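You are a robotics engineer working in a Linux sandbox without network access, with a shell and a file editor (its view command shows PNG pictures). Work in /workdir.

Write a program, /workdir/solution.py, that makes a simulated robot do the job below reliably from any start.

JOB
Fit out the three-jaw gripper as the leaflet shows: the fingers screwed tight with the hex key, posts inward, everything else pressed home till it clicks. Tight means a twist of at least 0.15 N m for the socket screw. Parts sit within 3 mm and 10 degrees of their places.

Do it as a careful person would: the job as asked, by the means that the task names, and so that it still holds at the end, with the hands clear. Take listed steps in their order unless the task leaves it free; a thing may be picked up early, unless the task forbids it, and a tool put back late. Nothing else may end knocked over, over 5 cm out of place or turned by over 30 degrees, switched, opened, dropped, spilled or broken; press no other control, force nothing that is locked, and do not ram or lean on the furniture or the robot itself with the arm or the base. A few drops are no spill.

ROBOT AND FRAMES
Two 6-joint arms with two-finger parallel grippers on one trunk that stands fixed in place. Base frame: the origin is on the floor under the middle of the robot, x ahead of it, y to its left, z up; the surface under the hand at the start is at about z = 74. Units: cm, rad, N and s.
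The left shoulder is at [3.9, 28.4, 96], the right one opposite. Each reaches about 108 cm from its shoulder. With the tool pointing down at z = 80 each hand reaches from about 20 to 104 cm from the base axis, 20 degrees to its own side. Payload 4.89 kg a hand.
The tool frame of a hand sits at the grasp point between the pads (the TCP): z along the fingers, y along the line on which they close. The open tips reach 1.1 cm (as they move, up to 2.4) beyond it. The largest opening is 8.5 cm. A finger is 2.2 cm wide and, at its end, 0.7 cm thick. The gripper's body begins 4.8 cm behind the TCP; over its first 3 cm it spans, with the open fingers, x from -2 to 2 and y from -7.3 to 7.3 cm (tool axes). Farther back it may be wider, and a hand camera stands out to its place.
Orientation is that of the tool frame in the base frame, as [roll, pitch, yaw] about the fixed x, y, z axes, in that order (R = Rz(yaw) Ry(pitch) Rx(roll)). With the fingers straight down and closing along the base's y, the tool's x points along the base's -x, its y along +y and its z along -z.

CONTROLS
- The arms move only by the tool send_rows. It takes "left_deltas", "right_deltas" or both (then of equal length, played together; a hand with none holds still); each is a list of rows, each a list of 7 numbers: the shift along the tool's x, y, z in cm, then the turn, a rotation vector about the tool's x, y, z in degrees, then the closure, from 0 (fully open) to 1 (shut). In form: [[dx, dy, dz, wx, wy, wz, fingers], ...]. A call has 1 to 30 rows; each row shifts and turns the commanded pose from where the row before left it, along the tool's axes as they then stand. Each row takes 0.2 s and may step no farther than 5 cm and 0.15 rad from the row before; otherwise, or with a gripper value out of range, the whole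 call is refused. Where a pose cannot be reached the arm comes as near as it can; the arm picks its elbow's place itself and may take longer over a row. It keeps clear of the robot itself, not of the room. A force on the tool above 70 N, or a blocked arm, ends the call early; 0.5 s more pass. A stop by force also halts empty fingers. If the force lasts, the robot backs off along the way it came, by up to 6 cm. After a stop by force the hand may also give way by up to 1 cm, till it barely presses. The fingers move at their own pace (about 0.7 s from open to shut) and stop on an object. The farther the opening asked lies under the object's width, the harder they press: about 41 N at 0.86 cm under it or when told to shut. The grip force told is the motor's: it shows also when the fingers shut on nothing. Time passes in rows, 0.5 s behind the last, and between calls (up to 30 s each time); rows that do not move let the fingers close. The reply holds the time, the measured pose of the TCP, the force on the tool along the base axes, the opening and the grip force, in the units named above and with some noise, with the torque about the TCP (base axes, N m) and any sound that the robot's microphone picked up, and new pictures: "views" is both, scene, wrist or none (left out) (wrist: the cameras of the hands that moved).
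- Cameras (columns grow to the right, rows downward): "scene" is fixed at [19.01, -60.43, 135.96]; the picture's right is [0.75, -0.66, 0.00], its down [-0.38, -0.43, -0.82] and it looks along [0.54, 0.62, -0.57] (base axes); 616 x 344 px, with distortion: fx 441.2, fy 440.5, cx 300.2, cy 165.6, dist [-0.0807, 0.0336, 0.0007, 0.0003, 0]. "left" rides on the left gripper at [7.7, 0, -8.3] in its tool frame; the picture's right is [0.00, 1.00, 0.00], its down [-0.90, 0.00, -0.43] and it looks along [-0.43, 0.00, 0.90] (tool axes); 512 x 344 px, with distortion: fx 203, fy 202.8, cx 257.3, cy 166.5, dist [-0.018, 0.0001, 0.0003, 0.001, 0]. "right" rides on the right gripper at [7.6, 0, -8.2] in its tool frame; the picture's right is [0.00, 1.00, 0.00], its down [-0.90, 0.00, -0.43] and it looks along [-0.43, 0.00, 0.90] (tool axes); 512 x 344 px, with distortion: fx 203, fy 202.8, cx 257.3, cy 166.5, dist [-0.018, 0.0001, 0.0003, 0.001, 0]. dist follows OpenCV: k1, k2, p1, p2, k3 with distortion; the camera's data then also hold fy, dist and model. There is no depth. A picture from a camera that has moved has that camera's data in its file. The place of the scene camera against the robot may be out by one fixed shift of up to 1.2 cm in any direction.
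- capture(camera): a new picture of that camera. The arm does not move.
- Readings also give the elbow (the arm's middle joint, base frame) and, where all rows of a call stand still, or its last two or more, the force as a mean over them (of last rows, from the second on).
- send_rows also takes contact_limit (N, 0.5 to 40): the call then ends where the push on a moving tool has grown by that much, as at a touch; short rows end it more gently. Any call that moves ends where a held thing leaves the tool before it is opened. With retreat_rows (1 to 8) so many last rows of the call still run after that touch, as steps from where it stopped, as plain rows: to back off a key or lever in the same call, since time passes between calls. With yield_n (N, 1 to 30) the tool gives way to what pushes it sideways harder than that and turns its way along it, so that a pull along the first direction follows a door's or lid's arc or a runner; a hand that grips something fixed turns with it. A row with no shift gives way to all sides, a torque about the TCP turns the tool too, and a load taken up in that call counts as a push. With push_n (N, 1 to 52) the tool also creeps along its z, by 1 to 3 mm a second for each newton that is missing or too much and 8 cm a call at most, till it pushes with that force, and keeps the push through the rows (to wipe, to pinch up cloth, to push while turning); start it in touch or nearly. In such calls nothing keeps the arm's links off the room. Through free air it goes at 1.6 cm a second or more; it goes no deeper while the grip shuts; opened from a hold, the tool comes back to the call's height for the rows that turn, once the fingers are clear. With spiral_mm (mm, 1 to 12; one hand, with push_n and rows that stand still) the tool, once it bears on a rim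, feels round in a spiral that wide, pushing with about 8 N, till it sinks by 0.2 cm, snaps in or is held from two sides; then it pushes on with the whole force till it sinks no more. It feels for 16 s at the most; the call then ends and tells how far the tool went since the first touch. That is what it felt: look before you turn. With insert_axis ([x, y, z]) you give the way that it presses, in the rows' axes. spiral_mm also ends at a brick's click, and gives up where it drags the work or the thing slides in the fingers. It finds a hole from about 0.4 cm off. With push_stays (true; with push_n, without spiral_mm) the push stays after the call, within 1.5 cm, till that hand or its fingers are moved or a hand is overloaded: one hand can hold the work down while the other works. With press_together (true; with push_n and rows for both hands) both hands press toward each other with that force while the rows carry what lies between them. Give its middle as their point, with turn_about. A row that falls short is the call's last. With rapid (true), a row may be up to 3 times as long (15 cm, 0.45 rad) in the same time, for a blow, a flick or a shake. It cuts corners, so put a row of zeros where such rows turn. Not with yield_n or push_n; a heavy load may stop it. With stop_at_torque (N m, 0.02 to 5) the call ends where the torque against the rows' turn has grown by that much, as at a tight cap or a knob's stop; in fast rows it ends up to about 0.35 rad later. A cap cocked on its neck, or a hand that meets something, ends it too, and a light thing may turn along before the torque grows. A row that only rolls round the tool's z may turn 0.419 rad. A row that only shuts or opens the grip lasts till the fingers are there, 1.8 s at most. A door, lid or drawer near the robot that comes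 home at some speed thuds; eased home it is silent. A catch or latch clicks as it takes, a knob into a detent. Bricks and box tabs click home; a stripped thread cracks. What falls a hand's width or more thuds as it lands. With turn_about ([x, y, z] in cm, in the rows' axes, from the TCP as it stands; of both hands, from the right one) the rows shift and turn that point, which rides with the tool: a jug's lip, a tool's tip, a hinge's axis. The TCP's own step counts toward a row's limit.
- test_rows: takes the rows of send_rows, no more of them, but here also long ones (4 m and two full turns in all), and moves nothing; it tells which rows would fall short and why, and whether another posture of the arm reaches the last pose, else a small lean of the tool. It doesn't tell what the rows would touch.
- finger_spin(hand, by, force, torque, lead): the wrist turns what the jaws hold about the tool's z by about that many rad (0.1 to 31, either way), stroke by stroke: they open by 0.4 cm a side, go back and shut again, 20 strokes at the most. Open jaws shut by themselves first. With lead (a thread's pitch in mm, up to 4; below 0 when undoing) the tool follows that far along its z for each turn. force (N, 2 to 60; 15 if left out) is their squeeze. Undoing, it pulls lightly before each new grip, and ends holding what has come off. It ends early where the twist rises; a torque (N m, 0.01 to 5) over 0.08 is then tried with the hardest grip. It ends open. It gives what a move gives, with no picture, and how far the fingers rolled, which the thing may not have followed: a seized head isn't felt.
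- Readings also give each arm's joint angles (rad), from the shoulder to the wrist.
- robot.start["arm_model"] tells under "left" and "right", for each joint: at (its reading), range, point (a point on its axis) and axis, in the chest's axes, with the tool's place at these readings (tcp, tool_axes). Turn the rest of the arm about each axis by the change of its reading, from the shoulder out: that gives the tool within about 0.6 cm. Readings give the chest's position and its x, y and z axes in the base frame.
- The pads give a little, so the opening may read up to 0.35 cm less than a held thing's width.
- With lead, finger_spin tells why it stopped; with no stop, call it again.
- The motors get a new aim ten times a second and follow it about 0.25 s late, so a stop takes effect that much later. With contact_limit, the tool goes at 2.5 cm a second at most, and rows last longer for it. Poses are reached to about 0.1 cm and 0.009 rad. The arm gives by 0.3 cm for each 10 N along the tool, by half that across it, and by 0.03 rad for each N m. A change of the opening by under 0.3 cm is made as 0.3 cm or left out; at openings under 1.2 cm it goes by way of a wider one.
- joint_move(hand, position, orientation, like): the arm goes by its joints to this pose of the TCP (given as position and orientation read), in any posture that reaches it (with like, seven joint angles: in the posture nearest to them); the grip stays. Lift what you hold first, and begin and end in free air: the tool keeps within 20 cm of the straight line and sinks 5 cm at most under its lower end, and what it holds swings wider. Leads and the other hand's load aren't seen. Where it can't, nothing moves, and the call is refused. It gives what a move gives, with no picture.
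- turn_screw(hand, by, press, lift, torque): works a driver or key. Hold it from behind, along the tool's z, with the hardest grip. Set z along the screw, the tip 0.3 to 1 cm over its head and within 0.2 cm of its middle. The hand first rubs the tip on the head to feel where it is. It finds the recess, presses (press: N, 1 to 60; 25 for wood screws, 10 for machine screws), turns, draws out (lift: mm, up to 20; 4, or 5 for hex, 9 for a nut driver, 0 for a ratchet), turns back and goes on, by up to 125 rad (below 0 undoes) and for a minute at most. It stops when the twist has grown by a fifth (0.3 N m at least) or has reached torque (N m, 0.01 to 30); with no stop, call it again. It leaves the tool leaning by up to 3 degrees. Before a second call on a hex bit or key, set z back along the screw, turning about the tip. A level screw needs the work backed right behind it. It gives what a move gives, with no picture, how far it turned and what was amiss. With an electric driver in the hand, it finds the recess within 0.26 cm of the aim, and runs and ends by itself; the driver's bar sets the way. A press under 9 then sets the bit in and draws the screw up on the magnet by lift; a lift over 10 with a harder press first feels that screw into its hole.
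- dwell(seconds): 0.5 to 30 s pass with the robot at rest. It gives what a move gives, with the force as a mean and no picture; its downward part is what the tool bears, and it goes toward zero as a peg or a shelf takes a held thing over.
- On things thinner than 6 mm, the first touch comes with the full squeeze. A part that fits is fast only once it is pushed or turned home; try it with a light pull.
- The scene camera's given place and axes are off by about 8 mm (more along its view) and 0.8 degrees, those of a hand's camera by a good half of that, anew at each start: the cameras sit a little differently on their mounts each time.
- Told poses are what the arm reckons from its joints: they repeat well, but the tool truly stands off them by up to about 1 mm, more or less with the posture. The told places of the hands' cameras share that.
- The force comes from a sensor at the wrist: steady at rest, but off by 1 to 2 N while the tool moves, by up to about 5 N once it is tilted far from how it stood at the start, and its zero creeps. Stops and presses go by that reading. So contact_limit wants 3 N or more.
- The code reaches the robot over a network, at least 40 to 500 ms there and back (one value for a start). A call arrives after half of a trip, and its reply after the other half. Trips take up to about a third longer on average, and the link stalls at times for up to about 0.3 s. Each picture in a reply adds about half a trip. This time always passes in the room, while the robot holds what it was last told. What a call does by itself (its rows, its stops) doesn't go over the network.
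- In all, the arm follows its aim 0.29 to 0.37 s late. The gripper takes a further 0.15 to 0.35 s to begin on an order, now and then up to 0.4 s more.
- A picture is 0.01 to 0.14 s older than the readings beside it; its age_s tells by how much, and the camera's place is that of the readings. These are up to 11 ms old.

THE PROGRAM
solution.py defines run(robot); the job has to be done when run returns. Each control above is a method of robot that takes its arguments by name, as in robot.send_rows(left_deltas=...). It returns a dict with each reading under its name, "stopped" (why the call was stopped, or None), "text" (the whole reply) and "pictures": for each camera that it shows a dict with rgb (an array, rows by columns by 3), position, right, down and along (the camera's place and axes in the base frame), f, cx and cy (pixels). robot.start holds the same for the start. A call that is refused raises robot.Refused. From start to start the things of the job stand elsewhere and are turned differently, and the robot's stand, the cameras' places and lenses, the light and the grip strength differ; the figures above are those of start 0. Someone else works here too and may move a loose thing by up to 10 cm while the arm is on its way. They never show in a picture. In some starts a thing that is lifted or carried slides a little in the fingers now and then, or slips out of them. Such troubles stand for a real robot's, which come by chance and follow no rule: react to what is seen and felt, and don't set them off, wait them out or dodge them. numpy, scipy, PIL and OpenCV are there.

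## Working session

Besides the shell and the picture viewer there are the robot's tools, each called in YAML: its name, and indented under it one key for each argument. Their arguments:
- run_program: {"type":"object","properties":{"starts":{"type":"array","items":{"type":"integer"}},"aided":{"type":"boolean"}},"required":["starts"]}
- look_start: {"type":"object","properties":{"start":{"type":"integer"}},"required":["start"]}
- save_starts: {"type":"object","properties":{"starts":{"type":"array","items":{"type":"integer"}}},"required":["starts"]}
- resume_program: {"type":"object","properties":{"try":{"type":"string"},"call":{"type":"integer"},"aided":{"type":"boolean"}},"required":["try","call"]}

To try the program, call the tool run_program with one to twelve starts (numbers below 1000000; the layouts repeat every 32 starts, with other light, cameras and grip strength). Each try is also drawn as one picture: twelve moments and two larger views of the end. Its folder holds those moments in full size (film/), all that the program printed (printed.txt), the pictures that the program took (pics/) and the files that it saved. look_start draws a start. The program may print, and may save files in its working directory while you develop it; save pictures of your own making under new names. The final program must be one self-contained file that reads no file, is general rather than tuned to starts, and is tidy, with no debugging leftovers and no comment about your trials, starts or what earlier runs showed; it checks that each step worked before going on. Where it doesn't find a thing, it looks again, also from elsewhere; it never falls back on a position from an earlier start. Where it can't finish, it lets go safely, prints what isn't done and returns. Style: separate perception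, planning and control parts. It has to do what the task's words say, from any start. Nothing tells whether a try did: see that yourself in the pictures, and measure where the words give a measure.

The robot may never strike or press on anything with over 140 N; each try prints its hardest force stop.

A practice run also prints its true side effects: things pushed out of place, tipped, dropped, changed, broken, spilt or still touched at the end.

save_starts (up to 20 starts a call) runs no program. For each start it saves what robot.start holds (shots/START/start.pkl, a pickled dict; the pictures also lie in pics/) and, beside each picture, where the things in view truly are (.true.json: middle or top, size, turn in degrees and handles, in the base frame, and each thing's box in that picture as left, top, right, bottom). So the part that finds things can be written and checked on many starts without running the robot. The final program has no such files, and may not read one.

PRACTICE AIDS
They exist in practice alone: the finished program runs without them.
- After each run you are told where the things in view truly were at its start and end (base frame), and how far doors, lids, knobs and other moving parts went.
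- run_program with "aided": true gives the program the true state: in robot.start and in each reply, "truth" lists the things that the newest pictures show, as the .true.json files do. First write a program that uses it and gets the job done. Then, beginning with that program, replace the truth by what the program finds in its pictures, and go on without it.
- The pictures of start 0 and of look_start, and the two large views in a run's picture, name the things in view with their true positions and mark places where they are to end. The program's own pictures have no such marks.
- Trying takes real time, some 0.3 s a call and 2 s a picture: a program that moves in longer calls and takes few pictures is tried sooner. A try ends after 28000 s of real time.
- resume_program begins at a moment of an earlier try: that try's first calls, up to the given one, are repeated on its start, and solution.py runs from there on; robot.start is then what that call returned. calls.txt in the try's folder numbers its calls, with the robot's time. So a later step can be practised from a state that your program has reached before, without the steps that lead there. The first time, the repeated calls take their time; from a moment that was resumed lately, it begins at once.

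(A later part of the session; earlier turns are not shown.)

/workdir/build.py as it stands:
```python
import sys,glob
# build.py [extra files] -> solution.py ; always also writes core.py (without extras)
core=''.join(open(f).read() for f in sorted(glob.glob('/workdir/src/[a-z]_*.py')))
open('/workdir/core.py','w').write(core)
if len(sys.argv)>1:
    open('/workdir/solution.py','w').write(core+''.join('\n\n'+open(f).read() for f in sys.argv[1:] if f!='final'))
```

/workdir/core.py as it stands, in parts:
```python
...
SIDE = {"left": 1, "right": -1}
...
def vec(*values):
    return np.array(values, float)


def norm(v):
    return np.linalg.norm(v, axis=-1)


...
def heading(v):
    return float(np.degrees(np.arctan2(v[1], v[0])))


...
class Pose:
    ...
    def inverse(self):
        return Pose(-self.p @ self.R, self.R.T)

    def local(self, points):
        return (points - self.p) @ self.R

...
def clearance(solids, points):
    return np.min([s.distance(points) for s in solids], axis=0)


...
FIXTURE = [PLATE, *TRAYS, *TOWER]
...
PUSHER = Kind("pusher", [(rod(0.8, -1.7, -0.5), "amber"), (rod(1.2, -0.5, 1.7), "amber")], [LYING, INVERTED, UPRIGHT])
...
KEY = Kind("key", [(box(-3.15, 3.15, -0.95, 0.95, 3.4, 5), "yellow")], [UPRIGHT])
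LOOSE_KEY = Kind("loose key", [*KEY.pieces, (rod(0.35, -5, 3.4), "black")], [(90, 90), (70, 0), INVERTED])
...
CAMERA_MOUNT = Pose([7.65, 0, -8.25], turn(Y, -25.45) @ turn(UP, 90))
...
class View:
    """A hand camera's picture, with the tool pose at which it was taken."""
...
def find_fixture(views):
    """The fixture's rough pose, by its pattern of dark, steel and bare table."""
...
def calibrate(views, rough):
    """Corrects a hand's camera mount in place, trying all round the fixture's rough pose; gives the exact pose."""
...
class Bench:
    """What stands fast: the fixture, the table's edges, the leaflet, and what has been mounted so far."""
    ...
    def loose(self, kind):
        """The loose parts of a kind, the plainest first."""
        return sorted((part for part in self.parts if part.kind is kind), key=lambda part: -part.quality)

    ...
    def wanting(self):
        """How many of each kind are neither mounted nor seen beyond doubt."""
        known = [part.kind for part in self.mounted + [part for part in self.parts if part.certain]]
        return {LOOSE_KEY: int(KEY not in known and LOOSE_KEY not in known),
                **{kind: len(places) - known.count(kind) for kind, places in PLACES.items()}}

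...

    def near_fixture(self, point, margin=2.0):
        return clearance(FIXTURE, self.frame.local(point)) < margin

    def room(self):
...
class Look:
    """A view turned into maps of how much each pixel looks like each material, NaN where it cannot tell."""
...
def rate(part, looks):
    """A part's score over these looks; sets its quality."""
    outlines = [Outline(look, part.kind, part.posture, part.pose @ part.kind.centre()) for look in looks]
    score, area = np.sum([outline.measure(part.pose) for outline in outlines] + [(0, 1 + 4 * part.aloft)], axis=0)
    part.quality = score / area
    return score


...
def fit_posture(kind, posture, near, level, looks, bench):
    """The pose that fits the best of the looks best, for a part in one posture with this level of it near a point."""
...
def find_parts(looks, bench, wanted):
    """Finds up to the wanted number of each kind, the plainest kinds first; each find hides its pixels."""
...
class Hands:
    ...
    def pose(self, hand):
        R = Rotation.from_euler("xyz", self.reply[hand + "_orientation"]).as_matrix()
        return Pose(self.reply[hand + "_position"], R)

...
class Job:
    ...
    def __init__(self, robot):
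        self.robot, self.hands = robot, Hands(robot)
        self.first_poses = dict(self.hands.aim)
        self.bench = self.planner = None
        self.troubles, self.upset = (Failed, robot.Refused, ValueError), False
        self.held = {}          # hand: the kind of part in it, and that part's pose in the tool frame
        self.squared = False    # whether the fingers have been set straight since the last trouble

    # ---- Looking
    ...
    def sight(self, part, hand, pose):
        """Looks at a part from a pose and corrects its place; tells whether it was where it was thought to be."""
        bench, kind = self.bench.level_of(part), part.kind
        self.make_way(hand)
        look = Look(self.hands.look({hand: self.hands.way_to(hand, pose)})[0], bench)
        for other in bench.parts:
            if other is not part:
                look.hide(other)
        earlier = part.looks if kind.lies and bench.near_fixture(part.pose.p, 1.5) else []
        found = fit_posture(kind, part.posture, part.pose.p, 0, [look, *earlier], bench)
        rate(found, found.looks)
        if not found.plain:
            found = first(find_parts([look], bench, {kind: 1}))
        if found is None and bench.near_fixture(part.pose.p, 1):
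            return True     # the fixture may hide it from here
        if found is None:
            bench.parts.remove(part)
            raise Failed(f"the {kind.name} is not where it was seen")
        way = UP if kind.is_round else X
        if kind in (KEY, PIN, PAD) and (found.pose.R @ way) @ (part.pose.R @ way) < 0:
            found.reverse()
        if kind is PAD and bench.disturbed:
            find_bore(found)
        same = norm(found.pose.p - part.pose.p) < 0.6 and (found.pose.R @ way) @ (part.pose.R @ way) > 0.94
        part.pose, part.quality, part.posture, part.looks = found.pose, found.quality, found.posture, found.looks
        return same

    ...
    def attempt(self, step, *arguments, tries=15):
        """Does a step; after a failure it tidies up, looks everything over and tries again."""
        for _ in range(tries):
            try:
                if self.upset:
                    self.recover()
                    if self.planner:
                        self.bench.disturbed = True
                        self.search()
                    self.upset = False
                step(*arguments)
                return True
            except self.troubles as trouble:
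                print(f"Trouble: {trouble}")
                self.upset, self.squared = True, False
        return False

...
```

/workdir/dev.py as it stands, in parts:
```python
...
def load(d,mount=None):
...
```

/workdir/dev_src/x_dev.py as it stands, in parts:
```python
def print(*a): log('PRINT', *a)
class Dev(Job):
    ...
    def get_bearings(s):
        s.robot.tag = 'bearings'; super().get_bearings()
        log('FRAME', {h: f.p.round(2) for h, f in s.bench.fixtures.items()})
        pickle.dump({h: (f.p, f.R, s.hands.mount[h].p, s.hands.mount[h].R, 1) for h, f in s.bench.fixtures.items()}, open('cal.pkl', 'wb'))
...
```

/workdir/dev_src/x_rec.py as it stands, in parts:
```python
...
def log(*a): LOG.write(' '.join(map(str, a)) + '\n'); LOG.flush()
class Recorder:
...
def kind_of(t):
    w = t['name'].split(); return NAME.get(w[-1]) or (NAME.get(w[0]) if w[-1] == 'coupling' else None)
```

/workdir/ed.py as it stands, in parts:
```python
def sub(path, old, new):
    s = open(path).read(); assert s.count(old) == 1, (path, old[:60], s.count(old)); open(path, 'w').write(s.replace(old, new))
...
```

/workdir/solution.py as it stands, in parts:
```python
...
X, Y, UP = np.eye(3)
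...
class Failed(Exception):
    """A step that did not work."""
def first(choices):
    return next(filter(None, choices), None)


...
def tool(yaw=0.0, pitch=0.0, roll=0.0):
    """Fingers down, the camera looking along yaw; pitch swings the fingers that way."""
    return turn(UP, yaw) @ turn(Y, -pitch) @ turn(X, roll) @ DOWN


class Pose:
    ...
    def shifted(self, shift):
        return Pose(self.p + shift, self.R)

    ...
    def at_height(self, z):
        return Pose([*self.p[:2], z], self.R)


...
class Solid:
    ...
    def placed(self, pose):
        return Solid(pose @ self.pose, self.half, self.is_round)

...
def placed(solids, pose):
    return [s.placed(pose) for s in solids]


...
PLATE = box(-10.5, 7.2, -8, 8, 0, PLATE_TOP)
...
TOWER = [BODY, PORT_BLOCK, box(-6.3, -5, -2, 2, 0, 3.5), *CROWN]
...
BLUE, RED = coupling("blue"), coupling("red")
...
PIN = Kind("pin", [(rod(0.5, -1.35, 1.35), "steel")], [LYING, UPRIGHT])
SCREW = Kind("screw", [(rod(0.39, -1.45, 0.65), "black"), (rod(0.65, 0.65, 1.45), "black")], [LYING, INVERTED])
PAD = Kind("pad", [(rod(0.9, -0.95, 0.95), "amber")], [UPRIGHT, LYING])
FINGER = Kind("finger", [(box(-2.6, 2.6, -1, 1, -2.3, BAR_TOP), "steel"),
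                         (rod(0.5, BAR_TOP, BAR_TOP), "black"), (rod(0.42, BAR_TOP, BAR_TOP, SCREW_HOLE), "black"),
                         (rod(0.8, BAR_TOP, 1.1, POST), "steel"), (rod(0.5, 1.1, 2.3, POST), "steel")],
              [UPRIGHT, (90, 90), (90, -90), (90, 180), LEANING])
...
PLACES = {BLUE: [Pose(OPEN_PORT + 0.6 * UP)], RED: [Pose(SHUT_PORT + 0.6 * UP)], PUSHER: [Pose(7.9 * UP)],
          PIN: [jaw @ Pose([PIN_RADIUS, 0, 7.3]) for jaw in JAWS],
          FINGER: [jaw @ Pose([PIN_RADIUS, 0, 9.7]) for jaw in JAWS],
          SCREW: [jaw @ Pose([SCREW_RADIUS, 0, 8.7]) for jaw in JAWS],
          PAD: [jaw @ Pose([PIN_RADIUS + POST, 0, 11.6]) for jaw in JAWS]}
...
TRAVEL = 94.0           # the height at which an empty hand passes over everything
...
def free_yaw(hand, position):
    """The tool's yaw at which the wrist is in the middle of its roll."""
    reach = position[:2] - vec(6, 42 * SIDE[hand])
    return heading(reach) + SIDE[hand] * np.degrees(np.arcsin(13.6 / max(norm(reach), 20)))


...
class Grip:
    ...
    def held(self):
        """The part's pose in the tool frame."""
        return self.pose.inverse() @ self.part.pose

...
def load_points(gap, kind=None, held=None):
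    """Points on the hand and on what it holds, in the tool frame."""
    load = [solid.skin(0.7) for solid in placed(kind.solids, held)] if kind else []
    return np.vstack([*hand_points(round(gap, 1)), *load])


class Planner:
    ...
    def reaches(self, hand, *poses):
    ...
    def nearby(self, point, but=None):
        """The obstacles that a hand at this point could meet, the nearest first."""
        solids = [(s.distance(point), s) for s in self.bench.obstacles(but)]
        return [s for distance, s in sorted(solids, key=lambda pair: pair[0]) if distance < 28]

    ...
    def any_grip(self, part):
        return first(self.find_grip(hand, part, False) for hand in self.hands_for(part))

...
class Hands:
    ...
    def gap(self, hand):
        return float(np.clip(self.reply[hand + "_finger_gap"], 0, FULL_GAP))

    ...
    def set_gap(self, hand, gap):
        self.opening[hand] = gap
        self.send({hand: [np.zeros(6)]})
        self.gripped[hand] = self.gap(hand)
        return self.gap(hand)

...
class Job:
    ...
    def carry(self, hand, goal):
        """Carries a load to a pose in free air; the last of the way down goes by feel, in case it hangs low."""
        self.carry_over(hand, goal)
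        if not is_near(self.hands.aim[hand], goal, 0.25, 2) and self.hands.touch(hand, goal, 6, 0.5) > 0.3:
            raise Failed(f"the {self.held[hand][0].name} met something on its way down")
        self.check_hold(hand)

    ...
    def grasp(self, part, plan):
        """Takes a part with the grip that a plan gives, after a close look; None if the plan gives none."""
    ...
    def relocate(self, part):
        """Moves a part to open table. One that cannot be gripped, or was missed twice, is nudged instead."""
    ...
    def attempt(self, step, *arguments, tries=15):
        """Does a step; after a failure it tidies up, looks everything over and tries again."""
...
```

```bash
cd /workdir && python3 build.py >/dev/null; cat > t_252.py <<'E'
import sys,glob,json,pickle,os
from core import *
d='runs/043_start252'
mounts={h:Pose(CAMERA_MOUNT.p,CAMERA_MOUNT.R) for h in SIDE}
def V(name,gap=8.5):
    j=json.load(open(f'{d}/pics/{name}.json')); h=name.split('_')[1]
    j['rgb']=cv2.imread(f'{d}/pics/{name}.png')[...,::-1]
    R=Rotation.from_matrix(np.array([j['right'],j['down'],j['along']]).T).as_matrix()
    return View(j,h,Pose(j['position'],R)@CAMERA_MOUNT.inverse(),mounts[h],gap)
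def VV(*ns): return [V(os.path.basename(f)[:-4]) for n in ns for f in sorted(glob.glob(f'{d}/pics/{n:03d}_*.png'))]
ov=VV(1,2,4,5)
if os.path.exists('c252.pkl'):
    fx,ms=pickle.load(open('c252.pkl','rb'))
    for h in SIDE: mounts[h].p,mounts[h].R=ms[h].p,ms[h].R
else:
    f=find_fixture(ov[4:]); fx={}
    for h,ns in (('left',(8,10,11,12)),('right',(16,17,19,20))):
        fx[h]=calibrate(VV(*ns)+[v for v in ov[4:] if v.hand==h],f)
    pickle.dump((fx,mounts),open('c252.pkl','wb'))
B=Bench(fx,ov); B.disturbed=True; print(B.frame.p)
if __name__=='__main__':
    vs=VV(31,33,34,36,39,40,42,43); L=[Look(v,B) for v in vs]
    parts=find_parts(L,B,{KEY:1,LOOSE_KEY:1}); B.parts=parts; B.parts+=find_parts(L,B,B.wanting())
    for p in B.parts: print(p.kind.name,p.posture,round(p.quality,2),p.pose.p.round(2),round(heading(p.axis)))
    p=B.loose(PUSHER)[0]
    l=Look(V('044_left',4),B)
    for post in PUSHER.postures:
        f=fit_posture(PUSHER,post,p.pose.p,0,[l],B); rate(f,f.looks); print(post,f.quality,f.pose.p.round(2))
    f=fit_posture(PUSHER,p.posture,p.pose.p,0,[l,*p.looks],B); rate(f,f.looks); print(f.quality,f.pose.p.round(2),len(f.looks))
    print(B.near_fixture(p.pose.p,1))
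    print([(q.posture,q.quality,q.pose.p.round(2)) for q in find_parts([l],B,{PUSHER:1})])
E
export OMP_NUM_THREADS=1 OPENBLAS_NUM_THREADS=1; time python3 t_252.py
```

```text
[47.4390168  -3.01252081 73.99987426]
key (0, 0) 0.58 [ 53.58 -33.5   79.5 ] 0
blue coupling (90, 0) 0.33 [31.9   8.51 74.8 ] 90
red coupling (90, 0) 0.42 [53.43 28.64 74.9 ] 14
pad (0, 0) 0.57 [ 49.52 -21.46  74.95] 0
pad (0, 0) 0.56 [31.18 -7.68 74.95] 0
pad (0, 0) 0.56 [33.66 -1.22 74.95] 0
pusher (0, 0) 0.51 [49.19  3.98 76.5 ] 0
finger (0, 0) 0.58 [56.7   8.38 76.3 ] 0
finger (0, 0) 0.5 [ 35.31 -15.33  76.3 ] 0
finger (0, 0) 0.46 [ 45.18 -16.56  76.3 ] 0
pin (90, 0) 0.44 [60.17 31.18 74.5 ] 126
pin (90, 0) 0.44 [44.74 36.08 74.5 ] 23
pin (90, 0) 0.39 [40.08 10.41 74.5 ] 123
screw (90, 0) 0.4 [24.53 15.96 74.57] 53
screw (90, 0) 0.38 [57.72 -7.9  74.57] -42
screw (90, 0) 0.36 [36.81 30.07 74.57] 104
(90, 0) 0.13688026150666951 [48.16  3.78 76.  ]
(180, 0) 0.13663536238528518 [49.02  3.38 76.5 ]
(0, 0) 0.14906543570113548 [49.15  3.81 76.5 ]
0.14906543570113548 [49.15  3.81 76.5 ] 1
False
[((90, 0), np.float64(0.30238174187282196), array([34.36, -0.99, 75.2 ]))]
real	0m25.788s
user	0m25.685s
sys	0m0.232s
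```

```bash
cd /workdir && cat ed.py && python3 - <<'E'
from ed import *
sub(S,'''    def near_fixture(self, point, margin=2.0):
        return clearance(FIXTURE, self.frame.local(point)) < margin
''','''    def near_fixture(self, point, margin):
        """Whether a point is over the fixture's footprint, or within a margin of it."""
        return clearance(FIXTURE, self.frame.local(point) * vec(1, 1, 0)) < margin
''')
sub(J,'''        self.squared = False    # whether the fingers have been set straight since the last trouble
''','''        self.missed = []        # where a close look did not show a part that was thought to be there
        self.squared = False    # whether the fingers have been set straight since the last trouble
''')
sub(J,'''        if found is None and bench.near_fixture(part.pose.p, 1):
            return True     # the fixture may hide it from here
        if found is None:
            bench.parts.remove(part)
''','''        if found is None:
            found_again = kind is not KEY and part.certain and any(norm(p - part.pose.p) < 0.6 for p in self.missed)
            if found_again or bench.near_fixture(part.pose.p, 1):
                return True     # it shows poorly from here, or the fixture hides it
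            self.missed.append(part.pose.p)
            bench.parts.remove(part)
''')
E
grep -n "near_fixture" src/*.py; for b in 041 042 043; do for d in runs/${b}_*; do echo "$d: $(grep -c . $d/calls.txt) calls; $(sed 's/Trouble: //; s/a move was stopped (stopped in row [0-9]* //; s/; the commanded.*//' $d/printed.txt | uniq -c | sed 's/^ *//' | tr '\n' '|' | cut -c1-330)"; done; done
```

```text
def sub(path, old, new):
    s = open(path).read(); assert s.count(old) == 1, (path, old[:60], s.count(old)); open(path, 'w').write(s.replace(old, new))
def between(path, a, b, new):
    s = open(path).read(); i = s.index(a); j = s.index(b, i); open(path, 'w').write(s[:i] + new + s[j:])
A,S,P,C,J = ('src/'+n+'.py' for n in ('a_base','b_see','c_plan','d_control','e_job'))
src/b_see.py:358:    def near_fixture(self, point, margin):
src/b_see.py:579:    may_lean = posture[0] == 90 and bench.near_fixture(near, 3)
src/e_job.py:110:        earlier = part.looks if kind.lies and bench.near_fixture(part.pose.p, 1.5) else []
src/e_job.py:117:            if found_again or bench.near_fixture(part.pose.p, 1):
src/e_job.py:281:            if kind is SCREW and self.bench.near_fixture(part.pose.p, 1):
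runs/041_start186: 623 calls; 1 The gripper is fitted out.|
runs/041_start192: 630 calls; 1 The gripper is fitted out.|
runs/041_start193: 655 calls; 2 (right hand): the held thing left the tool|1 a hand has met something|1 The gripper is fitted out.|
runs/041_start195: 722 calls; 1 (left hand): the held thing left the tool|1 The gripper is fitted out.|
runs/041_start197: 574 calls; 1 The gripper is fitted out.|
runs/041_start200: 764 calls; 1 the pin slipped from the fingers|1 The gripper is fitted out.|
runs/041_start201: 694 calls; 2 (right hand): the held thing left the tool|1 The gripper is fitted out.|
runs/041_start202: 751 calls; 2 (right hand): the held thing left the tool|1 the fingers did not close on the pad|1 The gripper is fitted out.|
runs/041_start203: 657 calls; 1 (right hand): the held thing left the tool|1 The gripper is fitted out.|
runs/041_start206: 688 calls; 1 (left hand): the held thing left the tool|1 The gripper is fitted out.|
runs/041_start210: 627 calls; 1 the screw slid down in the fingers|1 the fingers did not close on the pin|1 The gripper is fitted out.|
runs/041_start212: 634 calls; 1 the fingers did not close on the pin|1 The gripper is fitted out.|
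runs/042_start226: 551 calls; 1 The gripper is fitted out.|
runs/042_start228: 619 calls; 1 The gripper is fitted out.|
runs/042_start230: 657 calls; 2 (right hand): the held thing left the tool|1 (left hand): the held thing left the tool|1 The gripper is fitted out.|
runs/042_start231: 704 calls; 1 the fingers did not close on the pusher|1 (right hand): the held thing left the tool|1 The gripper is fitted out.|
runs/042_start236: 761 calls; 1 the screw slid down in the fingers|1 the fingers did not close on the pin|1 (left hand): the held thing left the tool|1 (right hand): the held thing left the tool|1 The gripper is fitted out.|
runs/042_start237: 718 calls; 2 (left hand): the held thing left the tool|1 The gripper is fitted out.|
runs/042_start239: 727 calls; 1 the fingers did not close on the pin|2 (right hand): the held thing left the tool|1 the finger slid down in the fingers|1 The gripper is fitted out.|
runs/042_start240: 260 calls; 1 (left hand): the held thing left the tool|14 no blue coupling is to be seen|1 Not done: mount blue coupling 1, mount red coupling 1, mount pusher 1, mount pin 1, mount pin 2, mount pin 3, mount finger 1, mount finger 2, mount finger 3, mount screw 1, mount screw 2, mount screw 3, tighten screw 1, tighten screw 2, tighten screw
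runs/042_start241: 569 calls; 1 the fingers did not close on the pin|1 The gripper is fitted out.|
runs/042_start243: 644 calls; 1 (left hand): the held thing left the tool|1 The gripper is fitted out.|
runs/042_start245: 624 calls; 1 The gripper is fitted out.|
runs/042_start246: 653 calls; 1 the fingers did not close on the pin|1 (left hand): the held thing left the tool|1 The gripper is fitted out.|
runs/043_start247: 568 calls; 1 The gripper is fitted out.|
runs/043_start248: 702 calls; 1 (left hand): the held thing left the tool|1 The gripper is fitted out.|
runs/043_start249: 589 calls; 1 The gripper is fitted out.|
runs/043_start251: 654 calls; 1 the fingers did not close on the pusher|1 The gripper is fitted out.|
runs/043_start252: 258 calls; 1 (left hand): the held thing left the tool|17 the pusher is not where it was seen|1 Not done: mount pusher 1, mount pin 1, mount pin 2, mount pin 3, mount finger 1, mount finger 2, mount finger 3, mount screw 1, mount screw 2, mount screw 3, tighten screw 1, tighten screw 2, tighten screw 3, put the key back, check screw 1, che
runs/043_start253: 850 calls; 1 (right hand): the held thing left the tool|1 (left hand): the held thing left the tool|1 the screw slipped from the fingers|1 The gripper is fitted out.|
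runs/043_start254: 565 calls; 1 The gripper is fitted out.|
runs/043_start255: 668 calls; 3 (left hand): the held thing left the tool|1 The gripper is fitted out.|
runs/043_start258: 557 calls; 1 the fingers did not close on the pusher|1 The gripper is fitted out.|
runs/043_start265: 575 calls; 2 (right hand): the held thing left the tool|1 The gripper is fitted out.|
runs/043_start267: 660 calls; 1 (right hand): the held thing left the tool|1 The gripper is fitted out.|
runs/043_start272: 593 calls; 1 the fingers did not close on the red coupling|1 The gripper is fitted out.|
```

```bash
cd /workdir && cat src/d_control.py
```

```text
# ======================================================================
# Control
# ======================================================================

class Hands:
    """Moves the two hands along paths of poses and keeps track of what they were told."""

    def __init__(self, robot):
        self.robot, self.reply, self.clicked = robot, robot.start, False
        self.aim = {hand: self.pose(hand) for hand in SIDE}
        self.opening = {hand: 0.0 if self.squeeze(hand) > 10 else self.gap(hand) for hand in SIDE}
        self.gripped = {hand: self.gap(hand) for hand in SIDE}      # the gap at which the fingers last came to rest
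        self.mount = {hand: Pose(CAMERA_MOUNT.p, CAMERA_MOUNT.R) for hand in SIDE}

    def pose(self, hand):
        R = Rotation.from_euler("xyz", self.reply[hand + "_orientation"]).as_matrix()
        return Pose(self.reply[hand + "_position"], R)

    def gap(self, hand):
        return float(np.clip(self.reply[hand + "_finger_gap"], 0, FULL_GAP))

    def squeeze(self, hand):
        return self.reply[hand + "_gripper_force"]

    def force(self, hand):
        return norm(vec(*self.reply[hand + "_wrist_force"]))

    def twist(self, hand):
        return self.reply[hand + "_torque"][2]

    def send(self, rows, views="none", **options):
        """Plays six-number rows at the present openings; tells why they were stopped, if so."""
        count = max(map(len, rows.values()))
        deltas = {}
        for hand, own in rows.items():
            closure = float(np.clip(1 - self.opening[hand] / FULL_GAP, 0, 1))
            own = list(own) + [np.zeros(6)] * (count - len(own))
            deltas[hand + "_deltas"] = [[*map(float, row), closure] for row in own]
        for first in range(0, count, 30):
            piece = {name: own[first:first + 30] for name, own in deltas.items()}
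            self.reply = self.robot.send_rows(**piece, **options, views=views if first + 30 >= count else "none")
            self.clicked |= "snap" in str(self.reply.get("heard"))
            if self.reply["stopped"]:
                break
        return self.reply["stopped"]

    def move(self, paths, step=4.5, **options):
        rows = {hand: rows_along(hand, [self.aim[hand], *path], step) for hand, path in paths.items()}
        stopped = self.send(rows, **options)
        for hand, path in paths.items():
            self.aim[hand] = self.reckon_aim(hand, path[-1], bool(stopped) or "push_n" in options)
        return stopped

    def reckon_aim(self, hand, goal, cut_short):
        """Where the commanded pose now lies: at the goal, unless the readings say otherwise."""
        now = self.pose(hand)
        error = now.p - goal.p
        p = goal.p + np.where(np.abs(error) > 0.12, error, 0.25 * error)
        if cut_short:
            p[2] = now.p[2]
        return Pose(p, now.R if norm(turn_vector(now.R.T @ goal.R)) > 0.5 else goal.R)

    def go(self, paths, **options):
        """Moves through free air and makes sure that the hands arrive."""
        for _ in range(3):
            stopped = self.move(paths, **options)
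            if stopped:
                raise Failed(f"a move was stopped ({stopped})")
            if all(is_near(self.pose(hand), path[-1], 0.25, 1.5) for hand, path in paths.items()):
                return
            if any(self.force(hand) > 12 for hand in paths):
                raise Failed("a hand has met something")
            paths = {hand: [path[-1]] * 3 for hand, path in paths.items()}
        raise Failed("an arm does not get where it should")

    def way_to(self, hand, goal):
        """An empty hand's path to a pose: straight if it is close by, else up, over and down."""
        now = self.aim[hand]
        if is_near(now.at_height(0), goal.at_height(0), 1.5, 12):
            return [goal]
        return [now.at_height(max(now.p[2], TRAVEL)), goal.at_height(max(goal.p[2], TRAVEL)), goal]

    def touch(self, hand, goal, limit=4, step=0.2):
        """Moves toward a pose until something is felt; tells how far short it ended."""
        self.move({hand: [goal]}, step, contact_limit=limit)
        return norm(self.pose(hand).p - goal.p) if self.reply["stopped"] else 0.0

    def push(self, hand, force, **options):
        """Pushes along the tool for a moment."""
        self.move({hand: [self.aim[hand]] * 4}, push_n=force, **options)

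    def roll(self, hand, angle, pivot, pace=12, **options):
        """Rolls the tool clockwise, as seen from above, about a point that rides with it."""
        count = int(np.ceil(abs(angle) / pace))
        stopped = self.send({hand: [vec(0, 0, 0, 0, 0, angle / count)] * count}, turn_about=pivot.tolist(), **options)
        self.aim[hand] = self.pose(hand)
        return stopped

    def back_off(self, hand, distance):
        """Draws back along the tool from a contact; the commanded pose may lie deeper than the tool does."""
        self.move({hand: [self.aim[hand].ahead(-distance)]}, 1.5)

    def set_gap(self, hand, gap):
        self.opening[hand] = gap
        self.send({hand: [np.zeros(6)]})
        self.gripped[hand] = self.gap(hand)
        return self.gap(hand)

    def holds(self, hand):
        return self.opening[hand] == 0 and self.gap(hand) > 0.35

    def views(self):
        return [View(picture, hand, self.pose(hand), self.mount[hand], self.gap(hand))
                for hand, picture in self.reply["pictures"].items() if hand in SIDE]

    def look(self, paths):
        """Moves, lets the hands come to rest, and gives what their cameras see."""
        stopped = self.move({hand: [*path, path[-1], path[-1]] for hand, path in paths.items()}, views="wrist")
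        if stopped:
            raise Failed(f"a move was stopped ({stopped})")
        return [view for view in self.views() if view.hand in paths]
```

```bash
cd /workdir && ls -lt dev_src | head -30 && cat dev_src/x_drop*.py | head -120; cat build.py; ls runs | sed 's/_start.*//' | uniq -c | tail -22 | tr '\n' ' '
```

```text
total 64
-rw-r--r-- 1 agent agent 2278 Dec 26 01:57 x_sq.py
-rw-r--r-- 1 agent agent  380 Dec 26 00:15 x_endlook.py
-rw-r--r-- 1 agent agent 2532 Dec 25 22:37 x_edge.py
-rw-r--r-- 1 agent agent  918 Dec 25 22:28 x_res.py
-rw-r--r-- 1 agent agent 3938 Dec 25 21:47 x_state.py
-rw-r--r-- 1 agent agent 1618 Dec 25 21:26 x_reach2.py
-rw-r--r-- 1 agent agent 2141 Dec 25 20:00 x_top2.py
-rw-r--r-- 1 agent agent 2836 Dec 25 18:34 x_top.py
-rw-r--r-- 1 agent agent 3016 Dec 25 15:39 x_dev.py
-rw-r--r-- 1 agent agent 2542 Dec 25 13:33 x_drop.py
-rw-r--r-- 1 agent agent  333 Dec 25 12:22 x_all.py
-rw-r--r-- 1 agent agent  324 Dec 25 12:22 x_key.py
-rw-r--r-- 1 agent agent 1946 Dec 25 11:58 x_rec.py
-rw-r--r-- 1 agent agent 3189 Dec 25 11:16 x_job.py
-rw-r--r-- 1 agent agent  934 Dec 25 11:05 x_reach.py
-rw-r--r-- 1 agent agent 2537 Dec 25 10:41 x_collect.py
def run(robot):
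    robot = Recorder(robot); job = Dev(robot); H = job.hands
    rng = np.random.default_rng(int(abs(robot.start['left_position'][0]) * 100))
    try:
        job.get_bearings(); B, P = job.bench, job.planner
        todo = [p for k in (FINGER, PAD, PUSHER, BLUE, RED, SCREW, PIN, KEY) for p in [q for q in B.parts if q.kind is k][:3 if k in (FINGER, PAD) else 1]]
        for i, part in enumerate(todo):
            try:
                kind = part.kind
                grip = job.grasp(part, (lambda p: P.find_grip('right', p, True)) if kind is KEY else P.any_grip)
                if grip is None: continue
                hand = grip.hand
                spots = [s for s in P.open_spots(hand) if B.frame.local(s)[0] > -19] or P.open_spots(hand)
                spot = spots[rng.integers(min(12, len(spots)))]
                lean = (rng.uniform(-55, 30), rng.uniform(-30, 30)) if i % 2 else (0, 0)
                z = rng.uniform(84, 93) + 5 * (kind is KEY)
                H.travel(hand, Pose([*spot[:2], z], tool(free_yaw(hand, spot) + 45 * SIDE[hand], *lean)))
                H.set_gap(hand, H.gap(hand) + 1.0); del job.held[hand]; H.headway[hand] = TRAVEL
                robot.tag = 'dropped'; H.opening[hand] = FULL_GAP
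                H.look({hand: [Pose([*spot[:2], 99], tool(free_yaw(hand, spot)))]})
                known = [p.pose.p for p in B.parts]
                new = [t for t in robot.truth if kind_of(t) is kind and min(norm(vec(*t['centre']) - k) for k in known) > 0.7]
                log('DROP', kind.name, 'from', np.round(B.frame.local(vec(*spot[:2], z)), 1), np.round(lean), [(np.round(B.frame.local(vec(*t['centre'])), 1), t['tilt'], t['yaw']) for t in new])
                for t in new[:1]:
                    B.parts.append(Part(kind, Pose(t['centre']), 0.5))
            except job.troubles as e:
                log('PRINT', e); job.held.clear(); job.recover()
        robot.tag = 'search'; hub = B.frame.p; seen = []
        for v in (job.survey(hub), job.circle('left', hub, 90.5)): pass
        robot.tag = 'close'
        for part in [p for p in B.parts if p.quality == 0.5]:
            for hand in P.hands_for(part):
                pose = Pose(part.pose.p + 9.5 * UP, tool(free_yaw(hand, part.pose.p) + rng.uniform(-90, 90)))
                if P.reaches(hand, pose) and P.has_room(pose, 4, P.nearby(pose.p, part), 1):
                    job.make_way(hand); H.opening[hand] = 4; H.look({hand: H.way_to(hand, pose)}); break
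    except Exception:
        log(traceback.format_exc())
import sys,glob
# build.py [extra files] -> solution.py ; always also writes core.py (without extras)
core=''.join(open(f).read() for f in sorted(glob.glob('/workdir/src/[a-z]_*.py')))
open('/workdir/core.py','w').write(core)
if len(sys.argv)>1:
    open('/workdir/solution.py','w').write(core+''.join('\n\n'+open(f).read() for f in sys.argv[1:] if f!='final'))
      1 021       1 022      12 023       8 024      12 025      12 026      12 027      12 028      12 029      10 030      12 031       6 032       1 034       1 035      10 036      12 037       1 038      12 039       8 040      12 041      12 042      12 043 
```

```bash
cd /workdir && cat > dev_src/x_plate.py <<'E'
def run(robot):
    robot = Recorder(robot); job = Dev(robot); H = job.hands; t0 = time.time()
    rng = np.random.default_rng(int(abs(robot.start['left_position'][0]) * 100))
    try:
        job.get_bearings(); B, P = job.bench, job.planner
        plain_obstacles = B.obstacles
        kinds = [PUSHER, (BLUE, RED)[rng.integers(2)], PIN, FINGER, SCREW, PAD]
        for kind in [kinds[i] for i in rng.permutation(6)[:4]]:
            if time.time() - t0 > 21 * 60: break
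            order = list(PLACES)
            ghosts = [s for k in order[:order.index(kind)] for place in PLACES[k] for s in placed(k.solids, B.frame @ place)]
            B.obstacles = lambda but=None: plain_obstacles(but) + ghosts
            def drop():
                part = first(p for p in B.loose(kind) if p.usable and P.any_grip(p))
                grip = part and job.grasp(part, P.any_grip)
                if not grip: raise Failed('no grip for the test')
                hand = grip.hand; held = job.held[hand][1]
                for _ in range(300):
                    local = vec(rng.uniform(-13, 9), rng.uniform(-10, 10), 0)
                    if not 0.7 < clearance(TOWER[:2], local + UP) < 2.2 + (kind is FINGER): continue
                    spot = B.frame @ local
                    lean = (rng.uniform(-40, 25), rng.uniform(-25, 25)) if rng.random() < 0.5 else (0, 0)
                    turned = Pose(R=tool(free_yaw(hand, spot) + rng.uniform(-80, 80), *lean))
                    goal = turned.shifted(spot + rng.uniform(3.5, 9) * UP - turned @ held.p)
                    pts = load_points(H.gap(hand) + 1, kind, held)
                    if P.reaches(hand, goal, goal.at_height(TRAVEL)) and all(clearance(P.nearby(spot), goal.shifted(z * UP) @ pts).min() > 0.35 for z in (0, 2, 4, 6, 8)): break
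                else: raise Failed('no spot for the test')
                job.carry(hand, goal); H.set_gap(hand, H.gap(hand) + 1.0); del job.held[hand]
                log('DROP', kind.name, np.round(B.frame.local(goal @ held.p), 1), np.round(lean))
            job.attempt(drop, tries=1); job.upset = True
            def where():
                robot.tag = 'where'; robot.capture(camera='scene')
                return [(np.round(B.frame.local(vec(*t['centre'])), 1).tolist(), t['tilt'], t['yaw']) for t in robot.truth if kind_of(t) is kind]
            def step():
                for _ in range(7):
                    parts = B.loose(kind)
                    log('SEEN', [(B.frame.local(p.pose.p).round(1).tolist(), p.posture, round(p.quality, 2)) for p in parts], 'TRUE', where())
                    if len(parts) < len(PLACES[kind]): raise Failed('not all seen')
                    near = [p for p in parts if clearance([PLATE], B.frame.local(p.pose.p) * vec(1, 1, 0)) < 1.5]
                    if not near: return
                    job.relocate(near[0])
                raise Failed('seven rounds')
            ok = job.attempt(step, tries=4); log('RESULT', kind.name, ok, robot.n, round(time.time() - t0))
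            if not ok: break
    except Exception:
        log(traceback.format_exc())
E
cp solution.py /tmp/solution_v9.py; python3 build.py dev_src/x_rec.py dev_src/x_dev.py dev_src/x_plate.py && python3 -c "
import ast;ast.parse(open('solution.py').read())"; cat dev_src/x_edge.py | head -30
```

```text
def run(robot):
    robot = Recorder(robot); job = Dev(robot); H = job.hands
    rng = np.random.default_rng(int(abs(robot.start['left_position'][0]) * 100))
    try:
        job.get_bearings(); B, P = job.bench, job.planner
        kinds = [PIN, SCREW, FINGER, PAD, PUSHER, BLUE, PAD]; rng.shuffle(kinds)
        for kind in kinds[:3]:
            try:
                part = first(p for p in B.loose(kind) if P.any_grip(p))
                grip = part and job.grasp(part, P.any_grip)
                if not grip: continue
                hand = grip.hand; held = job.held[hand][1]; gap = H.gap(hand) + 1.0
                for n in range(4000):
                    if n % 400 == 0:
                        spot = vec(B.frame.p[0] + B.front + rng.uniform(1.0, 2.5) + (kind is FINGER), SIDE[hand] * rng.uniform(12, 44), TABLE)
                    R = turn(UP, rng.uniform(0, 360)) @ turn(X, rng.uniform(-35, 35) * (kind is not FINGER)) @ turn(Y, rng.uniform(-35, 35)) @ DOWN
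                    if kind.lies and abs((R @ held.R)[2, 2]) > 0.25: continue
                    turned = Pose(R=R); points = turned @ load_points(gap, kind, held)
                    pose = turned.shifted(spot - vec(*(turned @ held.p)[:2], points[:, 2].min()))
                    ob = P.nearby(spot)
                    if P.reaches(hand, pose, pose.ahead(-6), pose.at_height(TRAVEL)) and all(P.has_room(q, gap, ob, 0.4) for q in (pose.shifted(0.5 * UP), pose.ahead(-6), pose.shifted(5 * UP))): break
                else:
                    job.recover(); continue
                H.go({hand: H.way_to(hand, pose.at_height(TRAVEL)) + [pose.shifted(3 * UP)]}); H.touch(hand, pose.shifted(-UP), 4, 0.3)
                H.set_gap(hand, gap); del job.held[hand]; H.back_off(hand, 6)
                log('DROP', kind.name, spot.round(1), 'front', round(B.frame.p[0] + B.front, 1))
            except job.troubles as e:
                log('PRINT scenario', e); job.recover()
            def edge(): return [p for p in B.loose(kind) if B.frame.local(p.pose.p)[0] < B.front + 3.6]
            def clear():
```

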